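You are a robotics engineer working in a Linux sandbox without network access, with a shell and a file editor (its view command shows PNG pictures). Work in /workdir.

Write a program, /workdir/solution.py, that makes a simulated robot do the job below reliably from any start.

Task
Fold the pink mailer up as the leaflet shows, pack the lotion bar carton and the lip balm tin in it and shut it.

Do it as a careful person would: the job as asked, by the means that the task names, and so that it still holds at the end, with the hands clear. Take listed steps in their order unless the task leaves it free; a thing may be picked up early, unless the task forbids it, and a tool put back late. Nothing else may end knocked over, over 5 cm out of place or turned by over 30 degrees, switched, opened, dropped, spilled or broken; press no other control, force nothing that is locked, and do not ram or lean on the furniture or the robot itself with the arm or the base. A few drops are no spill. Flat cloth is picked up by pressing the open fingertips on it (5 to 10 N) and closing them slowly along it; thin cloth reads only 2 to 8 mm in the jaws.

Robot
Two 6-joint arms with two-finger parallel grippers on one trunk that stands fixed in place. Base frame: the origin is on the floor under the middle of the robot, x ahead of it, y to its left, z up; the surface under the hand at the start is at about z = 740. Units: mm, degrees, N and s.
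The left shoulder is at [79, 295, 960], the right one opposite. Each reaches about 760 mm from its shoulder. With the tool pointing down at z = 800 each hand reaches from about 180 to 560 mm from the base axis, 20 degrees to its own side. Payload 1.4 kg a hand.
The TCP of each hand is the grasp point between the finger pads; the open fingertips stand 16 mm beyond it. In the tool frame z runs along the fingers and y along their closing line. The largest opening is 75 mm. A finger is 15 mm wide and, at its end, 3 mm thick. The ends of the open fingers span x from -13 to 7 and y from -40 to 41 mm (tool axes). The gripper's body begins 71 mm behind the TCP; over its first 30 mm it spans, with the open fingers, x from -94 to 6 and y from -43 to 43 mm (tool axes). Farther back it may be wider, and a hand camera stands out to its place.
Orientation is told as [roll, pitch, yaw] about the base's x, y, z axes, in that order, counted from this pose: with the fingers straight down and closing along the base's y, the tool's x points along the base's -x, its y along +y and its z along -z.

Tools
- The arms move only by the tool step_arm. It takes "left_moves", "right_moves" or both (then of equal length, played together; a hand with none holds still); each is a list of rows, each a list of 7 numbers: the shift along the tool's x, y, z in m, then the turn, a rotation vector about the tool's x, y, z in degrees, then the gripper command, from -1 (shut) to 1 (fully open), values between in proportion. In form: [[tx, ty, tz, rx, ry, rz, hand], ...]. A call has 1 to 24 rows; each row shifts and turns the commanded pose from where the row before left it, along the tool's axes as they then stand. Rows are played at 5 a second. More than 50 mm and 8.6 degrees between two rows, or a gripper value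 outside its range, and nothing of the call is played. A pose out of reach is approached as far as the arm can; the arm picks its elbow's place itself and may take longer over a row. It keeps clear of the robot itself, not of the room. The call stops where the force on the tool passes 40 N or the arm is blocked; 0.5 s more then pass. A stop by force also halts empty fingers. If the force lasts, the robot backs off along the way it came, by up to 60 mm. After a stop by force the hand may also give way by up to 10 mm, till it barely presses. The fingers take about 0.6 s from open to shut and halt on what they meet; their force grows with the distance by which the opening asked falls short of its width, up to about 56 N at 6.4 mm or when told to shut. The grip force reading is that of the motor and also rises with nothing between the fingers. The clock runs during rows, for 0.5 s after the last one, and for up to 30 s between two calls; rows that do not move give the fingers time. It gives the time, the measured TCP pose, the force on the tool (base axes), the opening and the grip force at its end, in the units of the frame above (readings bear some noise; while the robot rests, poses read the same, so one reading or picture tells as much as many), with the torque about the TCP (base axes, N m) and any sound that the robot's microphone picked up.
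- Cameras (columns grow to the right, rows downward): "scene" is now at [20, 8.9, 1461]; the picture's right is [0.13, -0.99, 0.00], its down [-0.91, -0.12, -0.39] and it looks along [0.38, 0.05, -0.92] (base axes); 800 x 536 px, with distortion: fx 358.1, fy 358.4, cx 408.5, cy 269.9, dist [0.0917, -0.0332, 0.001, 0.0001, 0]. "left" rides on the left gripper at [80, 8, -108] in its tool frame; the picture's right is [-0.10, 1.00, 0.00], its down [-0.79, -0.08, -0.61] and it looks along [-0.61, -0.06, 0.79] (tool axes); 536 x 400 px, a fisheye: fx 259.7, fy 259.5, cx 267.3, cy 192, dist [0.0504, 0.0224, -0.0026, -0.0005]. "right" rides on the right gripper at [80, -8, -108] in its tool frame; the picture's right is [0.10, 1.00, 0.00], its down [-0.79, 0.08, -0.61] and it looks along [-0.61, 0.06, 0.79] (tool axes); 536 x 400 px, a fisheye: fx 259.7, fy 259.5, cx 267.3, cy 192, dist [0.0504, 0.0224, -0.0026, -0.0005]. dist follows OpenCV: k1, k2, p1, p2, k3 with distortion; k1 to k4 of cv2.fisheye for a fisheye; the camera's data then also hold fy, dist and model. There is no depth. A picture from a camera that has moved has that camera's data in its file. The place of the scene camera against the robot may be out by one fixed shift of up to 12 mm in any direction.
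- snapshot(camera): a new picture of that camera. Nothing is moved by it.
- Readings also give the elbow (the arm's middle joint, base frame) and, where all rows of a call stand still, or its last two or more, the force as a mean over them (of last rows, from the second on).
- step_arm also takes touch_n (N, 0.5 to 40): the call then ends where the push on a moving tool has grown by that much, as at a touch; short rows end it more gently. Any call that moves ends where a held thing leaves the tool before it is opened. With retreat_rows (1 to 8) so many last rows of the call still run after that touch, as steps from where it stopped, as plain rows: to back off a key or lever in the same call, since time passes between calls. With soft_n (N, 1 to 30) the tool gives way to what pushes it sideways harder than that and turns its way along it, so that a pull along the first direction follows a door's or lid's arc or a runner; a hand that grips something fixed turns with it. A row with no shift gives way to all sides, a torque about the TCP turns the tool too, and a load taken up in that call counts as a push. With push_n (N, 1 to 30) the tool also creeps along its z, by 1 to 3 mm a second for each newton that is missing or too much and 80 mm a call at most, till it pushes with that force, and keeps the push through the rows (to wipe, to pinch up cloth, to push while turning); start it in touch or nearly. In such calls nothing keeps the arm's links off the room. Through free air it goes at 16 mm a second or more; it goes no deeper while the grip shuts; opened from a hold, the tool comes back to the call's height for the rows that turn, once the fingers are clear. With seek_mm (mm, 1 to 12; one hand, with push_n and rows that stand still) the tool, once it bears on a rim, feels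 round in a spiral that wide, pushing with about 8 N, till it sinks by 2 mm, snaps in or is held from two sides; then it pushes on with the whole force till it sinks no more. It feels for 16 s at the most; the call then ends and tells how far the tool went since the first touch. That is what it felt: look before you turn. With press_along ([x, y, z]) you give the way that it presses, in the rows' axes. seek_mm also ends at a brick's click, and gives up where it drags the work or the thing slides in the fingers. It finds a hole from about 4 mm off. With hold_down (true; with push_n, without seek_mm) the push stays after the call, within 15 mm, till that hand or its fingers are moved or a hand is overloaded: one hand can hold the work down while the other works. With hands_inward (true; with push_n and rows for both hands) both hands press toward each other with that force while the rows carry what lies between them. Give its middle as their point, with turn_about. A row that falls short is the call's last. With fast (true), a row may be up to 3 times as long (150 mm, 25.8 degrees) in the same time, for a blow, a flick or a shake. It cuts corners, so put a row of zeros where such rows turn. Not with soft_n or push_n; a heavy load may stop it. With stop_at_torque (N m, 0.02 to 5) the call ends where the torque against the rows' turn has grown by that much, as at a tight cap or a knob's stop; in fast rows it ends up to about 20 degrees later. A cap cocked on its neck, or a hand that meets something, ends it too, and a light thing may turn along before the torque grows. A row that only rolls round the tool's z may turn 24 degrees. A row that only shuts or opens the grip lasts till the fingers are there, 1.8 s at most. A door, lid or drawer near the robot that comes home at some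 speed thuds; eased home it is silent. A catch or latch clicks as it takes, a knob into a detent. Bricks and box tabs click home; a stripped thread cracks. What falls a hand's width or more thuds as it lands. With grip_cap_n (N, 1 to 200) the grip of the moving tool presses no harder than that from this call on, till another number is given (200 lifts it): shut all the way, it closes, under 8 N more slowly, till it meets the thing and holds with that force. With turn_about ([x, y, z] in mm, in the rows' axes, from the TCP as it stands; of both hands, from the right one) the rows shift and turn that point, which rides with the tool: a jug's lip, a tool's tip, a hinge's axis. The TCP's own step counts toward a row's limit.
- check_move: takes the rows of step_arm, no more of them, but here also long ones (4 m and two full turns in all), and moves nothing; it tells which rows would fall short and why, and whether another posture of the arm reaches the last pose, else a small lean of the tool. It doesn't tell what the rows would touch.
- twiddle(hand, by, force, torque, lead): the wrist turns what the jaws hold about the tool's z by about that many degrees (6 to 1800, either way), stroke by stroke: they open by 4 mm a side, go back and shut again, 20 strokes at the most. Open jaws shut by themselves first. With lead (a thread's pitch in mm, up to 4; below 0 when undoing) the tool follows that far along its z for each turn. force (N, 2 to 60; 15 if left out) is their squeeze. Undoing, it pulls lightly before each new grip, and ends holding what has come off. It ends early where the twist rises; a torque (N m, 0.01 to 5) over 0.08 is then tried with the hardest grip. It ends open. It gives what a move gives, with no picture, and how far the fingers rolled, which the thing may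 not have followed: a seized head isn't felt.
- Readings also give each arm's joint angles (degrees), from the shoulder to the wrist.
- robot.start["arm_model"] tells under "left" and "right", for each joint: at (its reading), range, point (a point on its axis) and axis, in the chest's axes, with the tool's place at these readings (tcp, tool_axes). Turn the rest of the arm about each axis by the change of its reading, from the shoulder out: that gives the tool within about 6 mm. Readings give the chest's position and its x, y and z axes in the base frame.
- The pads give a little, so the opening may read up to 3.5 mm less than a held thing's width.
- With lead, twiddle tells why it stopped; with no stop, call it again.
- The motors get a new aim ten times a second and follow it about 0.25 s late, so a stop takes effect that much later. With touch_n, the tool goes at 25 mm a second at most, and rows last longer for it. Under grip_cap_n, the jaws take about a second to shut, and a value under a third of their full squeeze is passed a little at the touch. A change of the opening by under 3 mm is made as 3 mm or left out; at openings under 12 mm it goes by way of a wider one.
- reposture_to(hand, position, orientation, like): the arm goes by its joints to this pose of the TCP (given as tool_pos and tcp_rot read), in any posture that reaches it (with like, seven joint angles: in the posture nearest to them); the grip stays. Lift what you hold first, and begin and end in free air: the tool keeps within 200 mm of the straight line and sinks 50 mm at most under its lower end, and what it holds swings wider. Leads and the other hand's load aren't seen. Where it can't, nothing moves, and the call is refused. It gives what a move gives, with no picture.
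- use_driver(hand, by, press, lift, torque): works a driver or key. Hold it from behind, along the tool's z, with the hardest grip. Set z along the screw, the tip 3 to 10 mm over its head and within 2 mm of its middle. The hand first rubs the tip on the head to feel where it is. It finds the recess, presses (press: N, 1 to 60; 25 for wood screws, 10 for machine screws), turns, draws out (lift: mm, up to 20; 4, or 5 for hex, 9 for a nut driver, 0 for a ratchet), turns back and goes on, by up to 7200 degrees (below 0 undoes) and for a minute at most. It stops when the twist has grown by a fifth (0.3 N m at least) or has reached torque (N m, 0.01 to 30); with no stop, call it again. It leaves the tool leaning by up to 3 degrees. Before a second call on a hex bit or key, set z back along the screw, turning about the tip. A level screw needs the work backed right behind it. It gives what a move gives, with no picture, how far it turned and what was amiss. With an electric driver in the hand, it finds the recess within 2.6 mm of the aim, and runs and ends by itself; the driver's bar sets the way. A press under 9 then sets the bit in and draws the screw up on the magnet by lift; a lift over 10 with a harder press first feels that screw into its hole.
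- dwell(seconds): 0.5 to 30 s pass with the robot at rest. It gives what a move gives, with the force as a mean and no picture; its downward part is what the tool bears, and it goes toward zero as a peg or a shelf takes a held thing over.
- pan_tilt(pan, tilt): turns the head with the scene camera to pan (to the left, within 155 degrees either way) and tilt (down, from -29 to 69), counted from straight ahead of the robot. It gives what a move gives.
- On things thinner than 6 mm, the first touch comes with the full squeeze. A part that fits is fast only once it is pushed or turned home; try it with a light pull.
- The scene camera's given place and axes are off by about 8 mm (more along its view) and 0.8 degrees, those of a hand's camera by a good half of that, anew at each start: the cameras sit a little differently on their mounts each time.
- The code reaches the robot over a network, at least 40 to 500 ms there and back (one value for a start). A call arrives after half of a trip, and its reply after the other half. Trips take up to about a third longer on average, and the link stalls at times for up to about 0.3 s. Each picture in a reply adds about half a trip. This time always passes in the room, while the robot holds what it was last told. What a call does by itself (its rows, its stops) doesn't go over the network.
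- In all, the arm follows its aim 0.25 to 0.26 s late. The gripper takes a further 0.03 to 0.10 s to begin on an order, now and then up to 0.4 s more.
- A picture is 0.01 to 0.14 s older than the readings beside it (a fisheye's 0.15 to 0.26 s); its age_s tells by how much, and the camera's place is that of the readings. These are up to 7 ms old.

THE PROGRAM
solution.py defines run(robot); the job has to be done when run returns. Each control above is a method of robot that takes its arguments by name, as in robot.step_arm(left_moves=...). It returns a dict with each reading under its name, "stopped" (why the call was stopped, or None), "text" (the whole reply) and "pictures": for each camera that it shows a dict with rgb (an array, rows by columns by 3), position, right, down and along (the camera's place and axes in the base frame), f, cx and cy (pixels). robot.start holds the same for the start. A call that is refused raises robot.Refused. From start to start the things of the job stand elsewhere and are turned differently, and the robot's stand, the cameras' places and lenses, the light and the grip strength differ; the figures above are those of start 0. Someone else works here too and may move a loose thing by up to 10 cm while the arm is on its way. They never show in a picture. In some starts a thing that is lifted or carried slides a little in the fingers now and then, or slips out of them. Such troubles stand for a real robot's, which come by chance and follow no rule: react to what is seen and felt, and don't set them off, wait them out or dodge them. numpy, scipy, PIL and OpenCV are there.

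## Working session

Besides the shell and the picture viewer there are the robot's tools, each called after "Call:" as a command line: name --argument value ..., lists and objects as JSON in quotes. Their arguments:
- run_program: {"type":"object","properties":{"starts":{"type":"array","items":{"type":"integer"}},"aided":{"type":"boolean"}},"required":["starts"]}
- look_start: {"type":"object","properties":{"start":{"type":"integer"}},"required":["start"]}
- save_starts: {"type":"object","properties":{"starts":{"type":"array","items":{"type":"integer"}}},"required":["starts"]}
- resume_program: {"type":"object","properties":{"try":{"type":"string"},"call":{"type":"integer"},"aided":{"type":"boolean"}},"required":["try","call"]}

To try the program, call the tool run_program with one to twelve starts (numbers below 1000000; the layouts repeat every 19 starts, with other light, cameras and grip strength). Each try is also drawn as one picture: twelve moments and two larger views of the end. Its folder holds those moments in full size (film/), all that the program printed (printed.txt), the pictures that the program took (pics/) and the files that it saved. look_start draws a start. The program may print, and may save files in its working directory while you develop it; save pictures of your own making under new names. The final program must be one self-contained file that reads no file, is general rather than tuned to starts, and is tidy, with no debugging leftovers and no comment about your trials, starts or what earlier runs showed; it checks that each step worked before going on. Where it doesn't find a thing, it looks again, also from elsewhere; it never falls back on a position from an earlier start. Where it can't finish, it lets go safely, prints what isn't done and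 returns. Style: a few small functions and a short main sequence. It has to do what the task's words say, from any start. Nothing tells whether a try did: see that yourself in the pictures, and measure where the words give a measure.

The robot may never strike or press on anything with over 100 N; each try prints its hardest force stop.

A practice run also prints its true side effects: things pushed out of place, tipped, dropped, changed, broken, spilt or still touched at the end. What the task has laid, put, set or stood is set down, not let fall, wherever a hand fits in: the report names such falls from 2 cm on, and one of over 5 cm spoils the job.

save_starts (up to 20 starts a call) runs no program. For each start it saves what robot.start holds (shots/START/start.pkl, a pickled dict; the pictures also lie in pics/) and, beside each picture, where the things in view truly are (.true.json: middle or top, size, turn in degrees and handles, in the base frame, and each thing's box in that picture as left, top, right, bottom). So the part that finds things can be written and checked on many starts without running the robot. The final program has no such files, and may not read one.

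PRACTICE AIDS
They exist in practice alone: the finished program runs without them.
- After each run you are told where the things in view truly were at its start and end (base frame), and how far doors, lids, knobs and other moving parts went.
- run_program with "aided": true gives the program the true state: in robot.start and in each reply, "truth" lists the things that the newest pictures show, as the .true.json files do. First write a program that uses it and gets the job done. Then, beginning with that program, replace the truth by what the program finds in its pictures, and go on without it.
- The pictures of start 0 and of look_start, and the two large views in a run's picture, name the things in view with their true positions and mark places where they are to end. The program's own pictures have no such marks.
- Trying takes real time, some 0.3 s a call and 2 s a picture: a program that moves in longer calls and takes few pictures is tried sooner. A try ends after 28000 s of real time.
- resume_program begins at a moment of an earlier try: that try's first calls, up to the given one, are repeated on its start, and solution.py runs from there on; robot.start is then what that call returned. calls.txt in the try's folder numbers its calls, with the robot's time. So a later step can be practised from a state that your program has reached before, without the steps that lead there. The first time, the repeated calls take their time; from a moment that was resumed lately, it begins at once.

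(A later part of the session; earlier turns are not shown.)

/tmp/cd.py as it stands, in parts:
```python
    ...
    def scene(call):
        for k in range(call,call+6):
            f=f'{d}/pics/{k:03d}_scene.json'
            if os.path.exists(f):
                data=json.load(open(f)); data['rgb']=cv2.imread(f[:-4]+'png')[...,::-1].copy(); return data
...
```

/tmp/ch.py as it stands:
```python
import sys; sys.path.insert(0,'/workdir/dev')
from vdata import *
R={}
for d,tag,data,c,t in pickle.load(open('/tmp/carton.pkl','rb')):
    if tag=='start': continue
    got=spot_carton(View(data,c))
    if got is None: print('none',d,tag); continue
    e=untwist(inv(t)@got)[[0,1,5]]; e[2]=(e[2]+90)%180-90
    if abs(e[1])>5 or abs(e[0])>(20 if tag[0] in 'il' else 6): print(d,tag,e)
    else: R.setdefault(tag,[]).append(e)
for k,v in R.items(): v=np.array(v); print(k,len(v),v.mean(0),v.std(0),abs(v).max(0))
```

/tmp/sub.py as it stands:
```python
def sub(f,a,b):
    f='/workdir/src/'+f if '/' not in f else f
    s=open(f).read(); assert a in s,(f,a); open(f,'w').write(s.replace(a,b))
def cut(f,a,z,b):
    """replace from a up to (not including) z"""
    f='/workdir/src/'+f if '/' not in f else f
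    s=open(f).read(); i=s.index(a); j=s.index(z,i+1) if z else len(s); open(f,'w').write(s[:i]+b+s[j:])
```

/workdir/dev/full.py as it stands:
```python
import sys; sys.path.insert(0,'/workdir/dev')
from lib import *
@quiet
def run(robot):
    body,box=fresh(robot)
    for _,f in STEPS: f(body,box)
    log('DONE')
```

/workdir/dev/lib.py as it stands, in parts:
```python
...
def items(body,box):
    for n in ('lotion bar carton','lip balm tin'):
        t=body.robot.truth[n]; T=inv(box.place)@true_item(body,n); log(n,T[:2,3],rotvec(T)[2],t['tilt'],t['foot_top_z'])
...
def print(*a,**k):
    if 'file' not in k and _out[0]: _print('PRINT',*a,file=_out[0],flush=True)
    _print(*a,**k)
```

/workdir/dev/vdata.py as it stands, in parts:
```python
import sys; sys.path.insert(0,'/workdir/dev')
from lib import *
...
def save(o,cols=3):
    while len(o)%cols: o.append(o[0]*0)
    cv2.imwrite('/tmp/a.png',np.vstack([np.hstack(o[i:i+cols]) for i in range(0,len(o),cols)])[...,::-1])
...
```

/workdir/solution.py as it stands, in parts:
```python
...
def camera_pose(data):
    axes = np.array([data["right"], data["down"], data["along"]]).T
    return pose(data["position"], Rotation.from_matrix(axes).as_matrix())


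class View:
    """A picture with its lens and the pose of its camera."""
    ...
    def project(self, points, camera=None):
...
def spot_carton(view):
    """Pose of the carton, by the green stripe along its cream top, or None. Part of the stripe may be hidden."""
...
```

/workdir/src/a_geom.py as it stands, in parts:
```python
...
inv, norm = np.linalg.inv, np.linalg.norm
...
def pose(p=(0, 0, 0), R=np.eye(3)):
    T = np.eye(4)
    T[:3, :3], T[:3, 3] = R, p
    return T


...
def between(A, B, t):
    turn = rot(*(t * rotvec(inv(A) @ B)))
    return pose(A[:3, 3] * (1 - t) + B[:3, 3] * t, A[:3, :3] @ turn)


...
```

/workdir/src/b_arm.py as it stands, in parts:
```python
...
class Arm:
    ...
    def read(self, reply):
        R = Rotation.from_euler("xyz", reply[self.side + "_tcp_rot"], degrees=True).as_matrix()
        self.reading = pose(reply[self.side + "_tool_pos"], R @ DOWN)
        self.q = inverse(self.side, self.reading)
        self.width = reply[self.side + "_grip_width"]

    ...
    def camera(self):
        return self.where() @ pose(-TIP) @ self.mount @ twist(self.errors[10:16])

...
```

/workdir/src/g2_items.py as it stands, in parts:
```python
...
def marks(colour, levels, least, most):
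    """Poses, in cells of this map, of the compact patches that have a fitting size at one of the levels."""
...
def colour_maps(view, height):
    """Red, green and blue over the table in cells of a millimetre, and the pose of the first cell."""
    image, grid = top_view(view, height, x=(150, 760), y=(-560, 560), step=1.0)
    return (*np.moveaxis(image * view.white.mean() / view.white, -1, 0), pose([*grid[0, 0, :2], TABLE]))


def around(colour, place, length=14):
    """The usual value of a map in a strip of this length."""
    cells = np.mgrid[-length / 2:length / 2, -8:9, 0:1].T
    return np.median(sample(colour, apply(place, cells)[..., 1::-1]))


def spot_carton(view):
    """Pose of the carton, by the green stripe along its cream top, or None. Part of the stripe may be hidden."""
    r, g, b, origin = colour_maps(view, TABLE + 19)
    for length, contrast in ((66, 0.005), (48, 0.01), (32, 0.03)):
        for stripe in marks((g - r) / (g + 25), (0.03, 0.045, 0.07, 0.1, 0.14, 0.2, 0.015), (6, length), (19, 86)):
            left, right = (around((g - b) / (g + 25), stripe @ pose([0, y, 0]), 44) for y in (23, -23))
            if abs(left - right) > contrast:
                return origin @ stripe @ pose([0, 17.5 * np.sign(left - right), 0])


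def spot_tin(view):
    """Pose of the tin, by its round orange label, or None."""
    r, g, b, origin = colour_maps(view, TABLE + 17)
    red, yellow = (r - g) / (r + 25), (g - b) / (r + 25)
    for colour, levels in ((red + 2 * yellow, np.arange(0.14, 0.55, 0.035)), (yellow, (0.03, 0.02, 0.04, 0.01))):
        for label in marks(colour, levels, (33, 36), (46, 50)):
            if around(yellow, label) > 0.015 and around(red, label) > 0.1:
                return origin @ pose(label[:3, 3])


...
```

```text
truly, at the start (base frame, mm): pink mailer middle [464.0, -68.0, 741.0], turned -63.0 degrees; lotion bar carton middle [591.0, 256.0, 749.0], turned -73.0 degrees; pink mailer inside top [467.0, -66.0, 743.0], turned -63.0 degrees; lip balm tin middle [595.0, -347.0, 748.0], turned -105.0 degrees; pink mailer front wall middle [391.0, -104.0, 741.0], turned to 0.0 degrees (shut 90.0, open 0.0); pink mailer right front ear middle [440.0, -200.0, 741.0], turned to -0.0 degrees (shut 90.0, open 0.0); pink mailer left front ear middle [344.0, -8.0, 741.0], turned to -0.0 degrees (shut 90.0, open 0.0); pink mailer right outer wall middle [517.0, -174.0, 741.0], turned to -0.0 degrees (shut 90.0, open 0.0); pink mailer right wall top middle [532.0, -205.0, 741.0], turned to -0.0 degrees (shut 90.0, open 0.0); pink mailer right inner wall middle [547.0, -234.0, 741.0], turned to -0.0 degrees (shut 90.0, open 0.0); pink mailer left outer wall middle [411.0, 39.0, 741.0], turned to -0.0 degrees (shut 90.0, open 0.0); pink mailer back wall middle [537.0, -31.0, 741.0], turned to -0.0 degrees (shut 90.0, open 0.0); pink mailer right back ear middle [584.0, -128.0, 741.0], turned to 0.0 degrees (shut 90.0, open 0.0); pink mailer left wall top middle [396.0, 69.0, 741.0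], turned to -0.0 degrees (shut 90.0, open 0.0); pink mailer left back ear middle [488.0, 64.0, 741.0], turned to 0.0 degrees (shut 90.0, open 0.0); pink mailer left inner wall middle [381.0, 98.0, 741.0], turned to -0.0 degrees (shut 90.0, open 0.0)
truly, at the end (base frame, mm): pink mailer right wall top middle [411.0, -89.0, 802.0], turned to 90.8 degrees (shut 90.0, open 0.0); pink mailer left wall top middle [442.0, 79.0, 803.0], turned to 89.9 degrees (shut 90.0, open 0.0); pink mailer right outer wall middle [411.0, -92.0, 772.0], turned to 89.5 degrees (shut 90.0, open 0.0); pink mailer right inner wall middle [412.0, -85.0, 773.0], turned to 88.5 degrees (shut 90.0, open 0.0); pink mailer left outer wall middle [442.0, 82.0, 772.0], turned to 89.5 degrees (shut 90.0, open 0.0); pink mailer left inner wall middle [441.0, 75.0, 773.0], turned to 89.4 degrees (shut 90.0, open 0.0); pink mailer lid middle [427.0, -5.0, 800.0], turned to 91.5 degrees (shut 90.0, open 0.0); pink mailer front wall middle [375.0, 4.0, 772.0], turned to 89.3 degrees (shut 90.0, open 0.0); pink mailer back wall middle [476.0, -14.0, 772.0], turned to 91.1 degrees (shut 90.0, open 0.0)
truly, parts that move: pink mailer front wall turns from 90 (shut) to 0 (open) degrees: 0 at the start, 0 to 145.5 on the way, 89.3 at the end; pink mailer right front ear turns from 90 (shut) to 0 (open) degrees: -0 at the start, -19 to 170.2 on the way, 89.4 at the end; pink mailer left front ear turns from 90 (shut) to 0 (open) degrees: -0 at the start, -19 to 172 on the way, 89.4 at the end; pink mailer right outer wall turns from 90 (shut) to 0 (open) degrees: -0 at the start, -0 to 90.4 on the way, 89.5 at the end; pink mailer right wall top turns from 90 (shut) to 0 (open) degrees: -0 at the start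, -0 to 98.9 on the way, 90.8 at the end; pink mailer right inner wall turns from 90 (shut) to 0 (open) degrees: -0 at the start, -0 to 108.3 on the way, 88.5 at the end; pink mailer left outer wall turns from 90 (shut) to 0 (open) degrees: -0 at the start, -0 to 90.4 on the way, 89.5 at the end; pink mailer back wall turns from 90 (shut) to 0 (open) degrees: -0 at the start, -0 to 151.7 on the way, 91.1 at the end
Done: stand the front and back walls up
Done: fold the ears in
Done: roll and lock the side walls
Done: pack the carton and the tin
Trouble: the box could not be held by its side
Done: shut the lid

start 66: the program ran to its end; ended at 929 s after 484 calls; force stops 0; side effects: none; picture: runs/088_start66/film.png
truly, at the start (base frame, mm): pink mailer middle [376.0, 88.0, 741.0], turned -115.0 degrees; lotion bar carton middle [458.0, 422.0, 749.0], turned -90.0 degrees; pink mailer inside top [380.0, 86.0, 743.0], turned -115.0 degrees; lip balm tin middle [448.0, -248.0, 748.0], turned -100.0 degrees; pink mailer right inner wall middle [298.0, -81.0, 741.0], turned to -0.0 degrees (shut 90.0, open 0.0); pink mailer right wall top middle [312.0, -51.0, 741.0], turned to -0.0 degrees (shut 90.0, open 0.0); pink mailer right outer wall middle [326.0, -20.0, 741.0], turned to -0.0 degrees (shut 90.0, open 0.0); pink mailer right front ear middle [258.0, 24.0, 741.0], turned to -0.0 degrees (shut 90.0, open 0.0); pink mailer right back ear middle [404.0, -43.0, 741.0], turned to 0.0 degrees (shut 90.0, open 0.0); pink mailer front wall middle [302.0, 122.0, 741.0], turned to 0.0 degrees (shut 90.0, open 0.0); pink mailer right lid wing middle [482.0, -71.0, 741.0], turned to 0.0 degrees (shut 90.0, open 0.0); pink mailer back wall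 middle [451.0, 53.0, 741.0], turned to -0.0 degrees (shut 90.0, open 0.0); pink mailer lid middle [523.0, 20.0, 741.0], turned to -0.0 degrees (shut 90.0, open 0.0); pink mailer left front ear middle [348.0, 219.0, 741.0], turned to -0.0 degrees (shut 90.0, open 0.0); pink mailer left outer wall middle [426.0, 196.0, 741.0], turned to -0.0 degrees (shut 90.0, open 0.0); pink mailer left back ear middle [494.0, 151.0, 741.0], turned to 0.0 degrees (shut 90.0, open 0.0)
truly, at the end (base frame, mm): pink mailer left wall top middle [401.0, 74.0, 802.0], turned to 90.6 degrees (shut 90.0, open 0.0); pink mailer right wall top middle [393.0, -96.0, 802.0], turned to 90.5 degrees (shut 90.0, open 0.0); pink mailer left outer wall middle [401.0, 77.0, 772.0], turned to 89.6 degrees (shut 90.0, open 0.0); pink mailer right outer wall middle [392.0, -99.0, 772.0], turned to 89.5 degrees (shut 90.0, open 0.0); pink mailer left inner wall middle [401.0, 70.0, 773.0], turned to 88.7 degrees (shut 90.0, open 0.0); pink mailer right inner wall middle [393.0, -92.0, 773.0], turned to 88.8 degrees (shut 90.0, open 0.0); pink mailer lid middle [397.0, -11.0, 800.0], turned to 91.4 degrees (shut 90.0, open 0.0); pink mailer front wall middle [345.0, -9.0, 772.0], turned to 89.3 degrees (shut 90.0, open 0.0); pink mailer back wall middle [448.0, -14.0, 772.0], turned to 91.2 degrees (shut 90.0, open 0.0); mailer leaflet middle [774.0, 27.0, 873.0], turned -101.0 degrees
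truly, parts that move: pink mailer right inner wall turns from 90 (shut) to 0 (open) degrees: -0 at the start, -0 to 105.6 on the way, 88.8 at the end; pink mailer right wall top turns from 90 (shut) to 0 (open) degrees: -0 at the start, -0.4 to 98.7 on the way, 90.5 at the end; pink mailer right outer wall turns from 90 (shut) to 0 (open) degrees: -0 at the start, -0 to 90.4 on the way, 89.5 at the end; pink mailer right front ear turns from 90 (shut) to 0 (open) degrees: -0 at the start, -22.4 to 172 on the way, 89.4 at the end; pink mailer right back ear turns from 90 (shut) to 0 (open) degrees: 0 at the start, -55.8 to 171.9 on the way, 89.5 at the end; pink mailer front wall turns from 90 (shut) to 0 (open) degrees: 0 at the start, 0 to 146.9 on the way, 89.3 at the end; pink mailer right lid wing turns from 90 (shut) to 0 (open) degrees: 0 at the start, 0 to 172 on the way, 103.3 at the end; pink mailer back wall turns from 90 (shut) to 0 (open) degrees: -0 at the start, -0 to 156.5 on the way, 91.2 at the end
Done: stand the front and back walls up
Done: fold the ears in
Done: roll and lock the side walls
Done: pack the carton and the tin
Done: shut the lid

start 67: the program ran to its end; ended at 1016 s after 487 calls; force stops 0; side effects: none; picture: runs/088_start67/film.png
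truly, at the start (base frame, mm): pink mailer middle [324.0, -11.0, 741.0], turned -89.0 degrees; lotion bar carton middle [431.0, 224.0, 749.0], turned -102.0 degrees; pink mailer inside top [328.0, -11.0, 743.0], turned -89.0 degrees; lip balm tin middle [450.0, -359.0, 748.0], turned -93.0 degrees; pink mailer left outer wall middle [322.0, 108.0, 741.0], turned to -0.0 degrees (shut 90.0, open 0.0); pink mailer right wall top middle [328.0, -164.0, 741.0], turned to -0.0 degrees (shut 90.0, open 0.0); pink mailer right outer wall middle [327.0, -130.0, 741.0], turned to -0.0 degrees (shut 90.0, open 0.0); pink mailer right inner wall middle [328.0, -197.0, 741.0], turned to -0.0 degrees (shut 90.0, open 0.0); pink mailer left wall top middle [321.0, 141.0, 741.0], turned to -0.0 degrees (shut 90.0, open 0.0); pink mailer right back ear middle [407.0, -117.0, 741.0], turned to 0.0 degrees (shut 90.0, open 0.0); pink mailer left front ear middle [242.0, 94.0, 741.0], turned to -0.0 degrees (shut 90.0, open 0.0); pink mailer left back ear middle [403.0, 98.0, 741.0], turned to 0.0 degrees (shut 90.0, open 0.0); pink mailer left inner wall middle [320.0, 174.0, 741.0], turned to -0.0 degrees (shut 90.0, open 0.0); pink mailer right front ear middle [246.0, -121.0, 741.0], turned to -0.0 degrees (shut 90.0, open 0.0); pink mailer front wall middle [243.0, -13.0, 741.0], turned to 0.0 degrees (shut 90.0, open 0.0); pink mailer back wall middle [407.0, -10.0, 741.0], turned to -0.0 degrees (shut 90.0, open 0.0)
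truly, at the end (base frame, mm): pink mailer left wall top middle [431.0, 82.0, 802.0], turned to 90.7 degrees (shut 90.0, open 0.0); pink mailer right wall top middle [422.0, -88.0, 803.0], turned to 90.1 degrees (shut 90.0, open 0.0); pink mailer left outer wall middle [431.0, 86.0, 772.0], turned to 89.6 degrees (shut 90.0, open 0.0); pink mailer right outer wall middle [422.0, -91.0, 772.0], turned to 89.5 degrees (shut 90.0, open 0.0); pink mailer left inner wall middle [431.0, 79.0, 773.0], turned to 88.6 degrees (shut 90.0, open 0.0); pink mailer right inner wall middle [423.0, -84.0, 773.0], turned to 89.2 degrees (shut 90.0, open 0.0); pink mailer lid middle [427.0, -3.0, 800.0], turned to 91.4 degrees (shut 90.0, open 0.0); pink mailer front wall middle [375.0, 0.0, 772.0], turned to 89.3 degrees (shut 90.0, open 0.0); pink mailer back wall middle [478.0, -5.0, 772.0], turned to 91.2 degrees (shut 90.0, open 0.0); mailer leaflet middle [735.0, 16.0, 873.0], turned -82.0 degrees
truly, parts that move: pink mailer left outer wall turns from 90 (shut) to 0 (open) degrees: -0 at the start, -0 to 90.5 on the way, 89.6 at the end; pink mailer right wall top turns from 90 (shut) to 0 (open) degrees: -0 at the start, -0.5 to 98.7 on the way, 90.1 at the end; pink mailer right outer wall turns from 90 (shut) to 0 (open) degrees: -0 at the start, -0 to 90.4 on the way, 89.5 at the end; pink mailer right inner wall turns from 90 (shut) to 0 (open) degrees: -0 at the start, -0 to 106.9 on the way, 89.2 at the end; pink mailer left wall top turns from 90 (shut) to 0 (open) degrees: -0 at the start, -0 to 98.4 on the way, 90.7 at the end; pink mailer right back ear turns from 90 (shut) to 0 (open) degrees: 0 at the start, -55.7 to 172 on the way, 89.4 at the end; pink mailer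 left front ear turns from 90 (shut) to 0 (open) degrees: -0 at the start, -22.9 to 172 on the way, 90 at the end; pink mailer left back ear turns from 90 (shut) to 0 (open) degrees: 0 at the start, -55.7 to 172 on the way, 89.5 at the end
Done: stand the front and back walls up
Done: fold the ears in
Done: roll and lock the side walls
Done: pack the carton and the tin
Done: shut the lid
```

View /workdir/runs/088_start64/film.png

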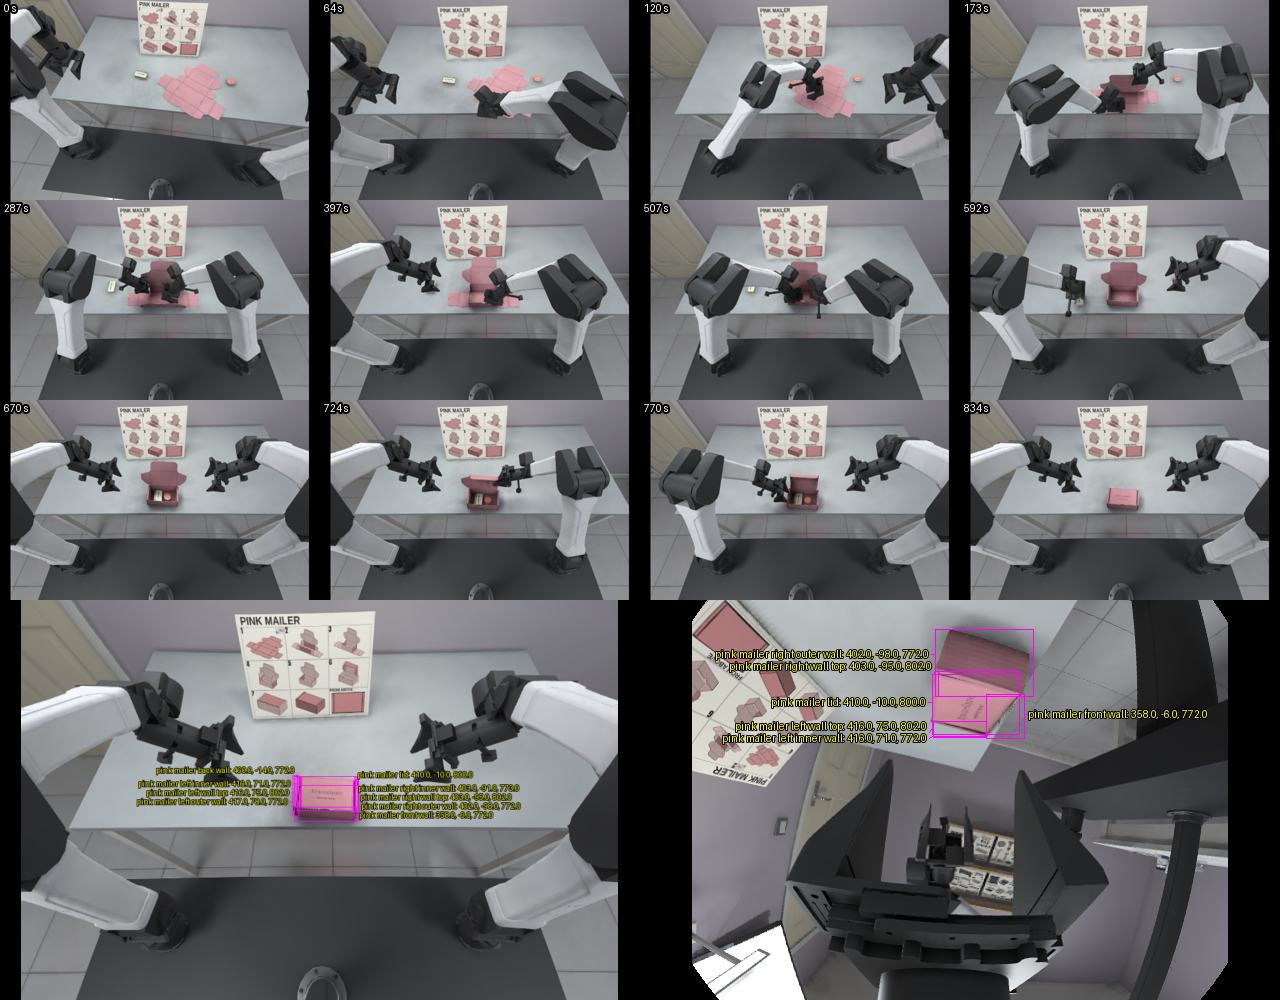

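```bash
cd /workdir; cp solution.py /tmp/solution_088.py; cat > dev/ends.py <<'E'
import sys,json; sys.path.insert(0,'/workdir/dev')
from vdata import *
o=[]
def crop(f,r,label=''):
    data=json.load(open(f[:-3]+'json')); data['rgb']=cv2.imread(f)[...,::-1].copy(); c=View(data,camera_pose(data)).project(np.array([410,0,785.]))
    im=cv2.resize(cv2.getRectSubPix(data['rgb'],(int(r*1.25),r),tuple(c)),(200,160),interpolation=cv2.INTER_CUBIC); cv2.putText(im,label,(2,14),0,.5,(0,0,255),2); return im
for d in sorted(glob.glob('runs/'+sys.argv[1]+'_*')):
    S,L,R=(sorted(glob.glob(f'{d}/pics/*_{c}.png')) for c in ('scene','left','right'))
    for f in S[::-1]:
        data=json.load(open(f[:-3]+'json')); data['rgb']=cv2.imread(f)[...,::-1].copy()
        if spot_carton(View(data,camera_pose(data))) is not None: break
    o+=[crop(f,110,d.split('start')[1]),crop(S[-1],110),crop(R[-1],190)]
save(o,6)
E
python3 dev/ends.py 088
```

```text
(no output)
```

View /tmp/a.png

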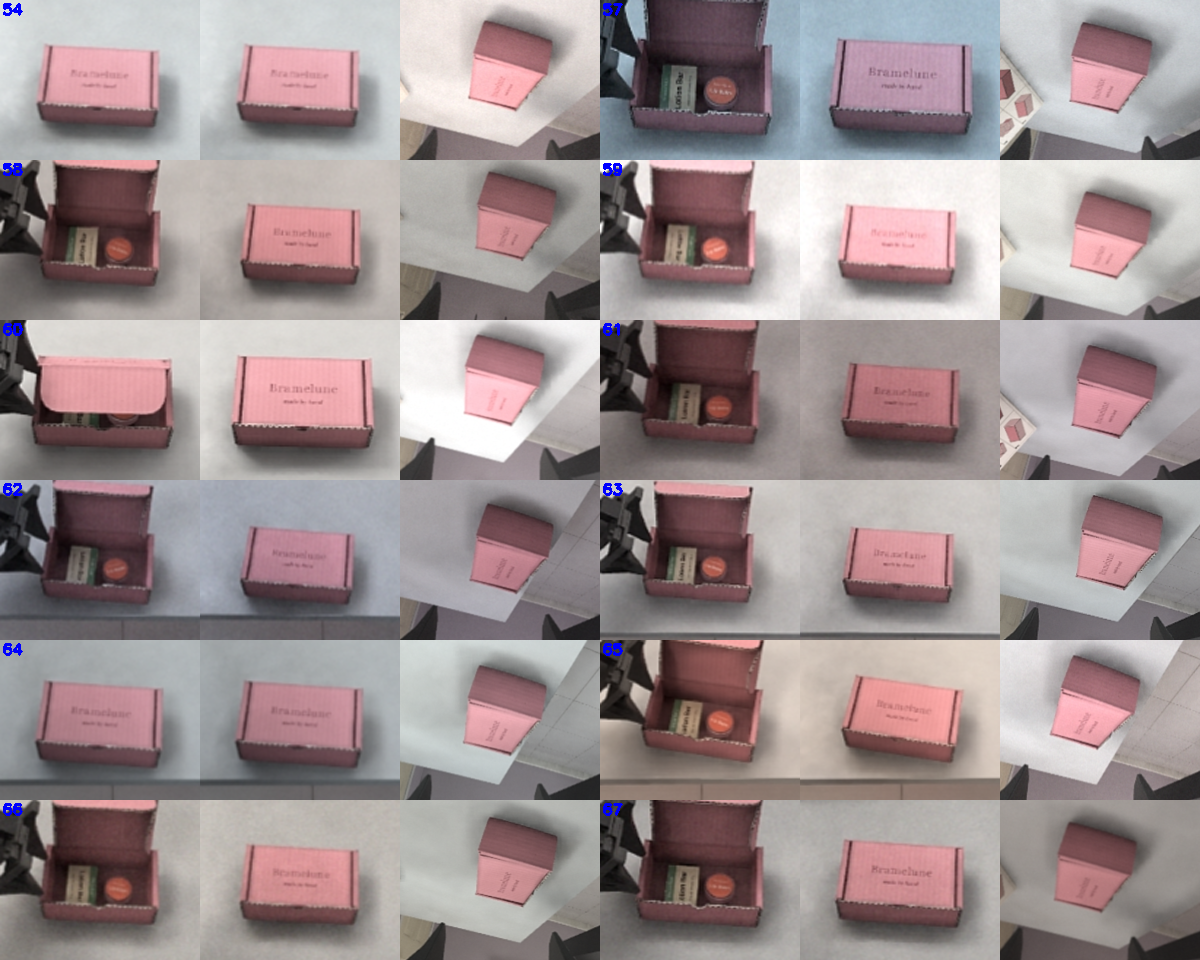

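```bash
cd /workdir; cat > /tmp/fp.py <<'E'
import sys,json; sys.path.insert(0,'/workdir/dev')
from vdata import *
np.set_printoptions(precision=3)
def V(f):
    data=json.load(open(f[:-3]+'json')); data['rgb']=cv2.imread(f)[...,::-1].copy(); return View(data,camera_pose(data))
def cands(v):
    r,g,b,O=colour_maps(v,759); G=(g-r)/(g+25); C=(g-b)/(g+25)
    for s in marks(G,(0.03,0.045,0.07,0.1,0.14,0.2,0.015),(6,32),(19,86)):
        l,rr=(around(C,s@pose([0,y,0]),44) for y in (23,-23)); k=np.sign(l-rr)
        yield (O@s)[:2,3].round(),np.array([abs(l-rr),max(l,rr),around(G,s,30)-around(G,s@pose([0,23*k,0]),44),around(g,s@pose([0,23*k,0]),44)/v.white.mean()])
for d in sorted(glob.glob('runs/088_*')+glob.glob('runs/084_*')):
    for c in ('scene','left','right'):
        fs=sorted(glob.glob(f'{d}/pics/*_{c}.png')); v=V(fs[-1])
        if v.camera[2,2]>0: v=V(fs[-2])
        if spot_carton(v) is not None: print(d[-2:],c,*list(cands(v))[0])
        if spot_tin(v) is not None: print(d[-2:],c,'TIN',spot_tin(v)[:2,3])
R={}
for d,tag,data,c,t in pickle.load(open('/tmp/carton.pkl','rb')):
    if tag=='start': continue
    for p,x in cands(View(data,c)):
        if norm(p-t[:2,3])<35: R.setdefault(tag,[]).append(x); break
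for k,v in R.items(): print(k,np.min(v,0),np.percentile(v,10,axis=0),np.median(v,0))
E
python3 /tmp/fp.py; ls runs/088_start64/pics | grep png | sed -n '60,110p' | tr '\n' ' ' | sed 's/.png//g'
```

```text
40 right [579. 523.] [ 0.004 -0.024  0.004  0.956]
41 left [ 326. -179.] [ 0.041 -0.013  0.003  0.939]
44 right [532. 347.] [ 0.003 -0.019  0.002  0.92 ]
51 left [ 265. -243.] [0.017 0.011 0.013 0.796]
51 right [679. 361.] [ 0.    -0.009  0.005  0.97 ]
55 left [ 267. -401.] [0.034 0.017 0.035 0.654]
56 scene [614. 311.] [0.008 0.    0.017 0.291]
56 left [ 506. -206.] [ 0.019 -0.009  0.002  0.994]
54 scene [662. 271.] [0.04  0.033 0.034 0.944]
64 scene [321. 528.] [0.032 0.017 0.029 0.542]
flat [0.013 0.006 0.033 1.004] [0.015 0.01  0.035 1.072] [0.063 0.062 0.108 1.12 ]
leftpacked [0.075 0.051 0.08  0.729] [0.093 0.072 0.092 0.732] [0.121 0.087 0.12  0.814]
hover [0.008 0.013 0.049 0.633] [0.032 0.025 0.088 0.746] [0.09  0.086 0.154 0.883]
in [0.034 0.018 0.053 0.709] [0.056 0.036 0.074 0.755] [0.102 0.079 0.104 0.96 ]
308_scene 309_left 310_right 319_scene 320_right 347_scene 348_left 349_right 351_scene 355_left 363_scene 364_right 372_scene 375_left 384_scene 385_right 399_scene 401_scene 402_left 403_right 405_scene 408_right 415_scene 416_left 426_scene 428_scene 429_left 430_right 435_scene 436_right 452_scene 453_right 464_scene 465_left 478_scene 479_left 480_right 484_scene 485_right 489_scene 490_right 504_scene 505_right 532_scene 533_left 534_right 
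```

```bash
cd /workdir; python3 - <<'E'
exec(open('/tmp/sub.py').read())
cut('g2_items.py','    for length, contrast in','def spot_tin','''    green, cream = (g - r) / (g + 25), (g - b) / (g + 25)
    for length, contrast in ((66, 0.025), (48, 0.045), (32, 0.045)):
        for stripe in marks(green, (0.03, 0.045, 0.07, 0.1, 0.14, 0.2, 0.015), (6, length), (19, 86)):
            top = max((stripe @ pose([0, y, 0]) for y in (23, -23)), key=lambda T: around(cream, T, 44))
            if around(green, stripe, 30) - around(green, top, 44) > contrast and around(g, top) > 0.4 * view.white.mean():
                return origin @ between(stripe, top, 0.76)


''')
E
python3 /tmp/fp.py | head -8;  python3 /tmp/ch.py | tail -8; python3 - <<'E'
import cv2,numpy as np
d='/workdir/runs/088_start64/pics/'
o=[cv2.resize(cv2.imread(d+f+'.png')[130:330,180:480],(360,240)) if 'scene' in f else cv2.resize(cv2.imread(d+f+'.png'),(360,240)) for f in ('351_scene','363_scene','372_scene')]
import glob
f=sorted(glob.glob('/workdir/runs/088_start54/pics/*scene.png'))[-5]; o.append(cv2.resize(cv2.imread(f)[130:330,250:550],(360,240)))
cv2.imwrite('/tmp/a.png',np.vstack([np.hstack(o[:2]),np.hstack(o[2:])]))
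E
sed -n 325,345p runs/088_start64/calls.txt | cut -c1-150; for d in runs/088_*; do echo -n "$(ls $d/pics/*right.png | wc -l) "; done
```

```text
51 right [679. 361.] [ 0.    -0.009  0.005  0.97 ]
56 right [445. 536.] [nan nan nan nan]
flat [0.013 0.006 0.033 1.004] [0.015 0.01  0.035 1.072] [0.063 0.062 0.108 1.12 ]
leftpacked [0.075 0.051 0.08  0.729] [0.093 0.072 0.092 0.732] [0.121 0.087 0.12  0.814]
hover [0.008 0.013 0.049 0.633] [0.032 0.025 0.088 0.746] [0.09  0.086 0.154 0.883]
in [0.034 0.018 0.053 0.709] [0.056 0.036 0.074 0.755] [0.102 0.079 0.104 0.96 ]
084_start48 hover [ -2.1 -18.7   1.4]
084_start48 hover [ -2.4 -19.2   1.5]
084_start52 hover [-6.8 -0.6 -0.2]
084_start52 hover [-6.9  1.5 -0.3]
flat 38 [-0.5  1.6 -0.4] [1.2 1.3 0.3] [2.6 3.6 1. ]
leftpacked 7 [3.6 0.2 0.1] [6.6 0.5 0.9] [12.6  0.8  1.8]
hover 39 [-1.   1.1 -0.2] [2.7 2.2 0.5] [6.  4.6 1.1]
in 35 [ 0.7 -0.1  0.2] [9.5 1.1 1.6] [18.9  3.3  3.5]
325 558.2 s snapshot
326 563.1 s step_arm
327 565.3 s step_arm
328 566.0 s step_arm
329 566.8 s step_arm
330 567.8 s step_arm
331 573.1 s step_arm
332 576.9 s step_arm
333 576.9 s snapshot
334 579.3 s step_arm
335 580.8 s step_arm
336 580.9 s snapshot
337 582.7 s step_arm
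338 583.7 s step_arm
339 584.6 s step_arm
340 585.6 s step_arm
341 586.5 s step_arm
342 587.3 s step_arm
343 591.2 s step_arm
344 592.4 s step_arm
345 592.5 s snapshot
33 32 34 36 31 33 32 35 34 34 33 33 
```

View /tmp/a.png

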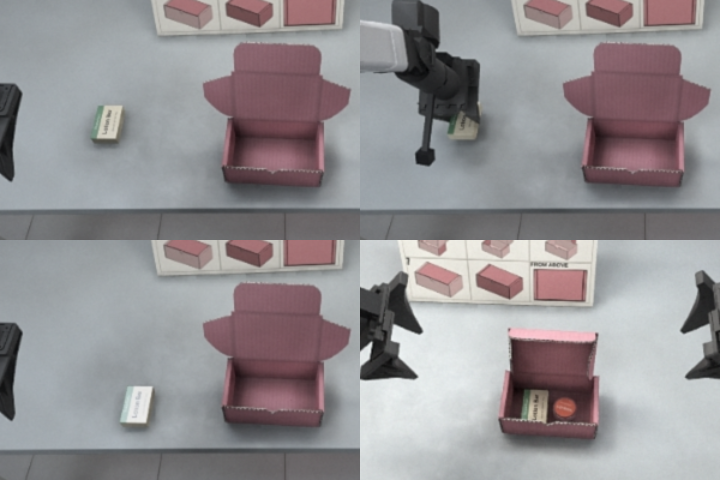

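```bash
cd /workdir; grep -hE "TEXT|MARK (close|pack)" runs/084_start39/out.txt | cut -c1-150; grep -c "TEXT.*click" runs/084_*/out.txt | tr '\n' ' ' | sed 's/runs.084_start//g; s/.out.txt//g'; cp dev/full.py solution.py
```

```text
MARK close_sidel call 233 t 400.2
  TEXT heard: click
MARK close_sider call 274 t 488.3
  TEXT heard: click
MARK packl call 313 t 569.5
MARK packr call 352 t 633.3
MARK close_lidr call 440 t 781.4
39:2 40:2 41:2 42:2 44:2 46:2 48:2 49:2 51:2 52:2 55:2 56:2 
```

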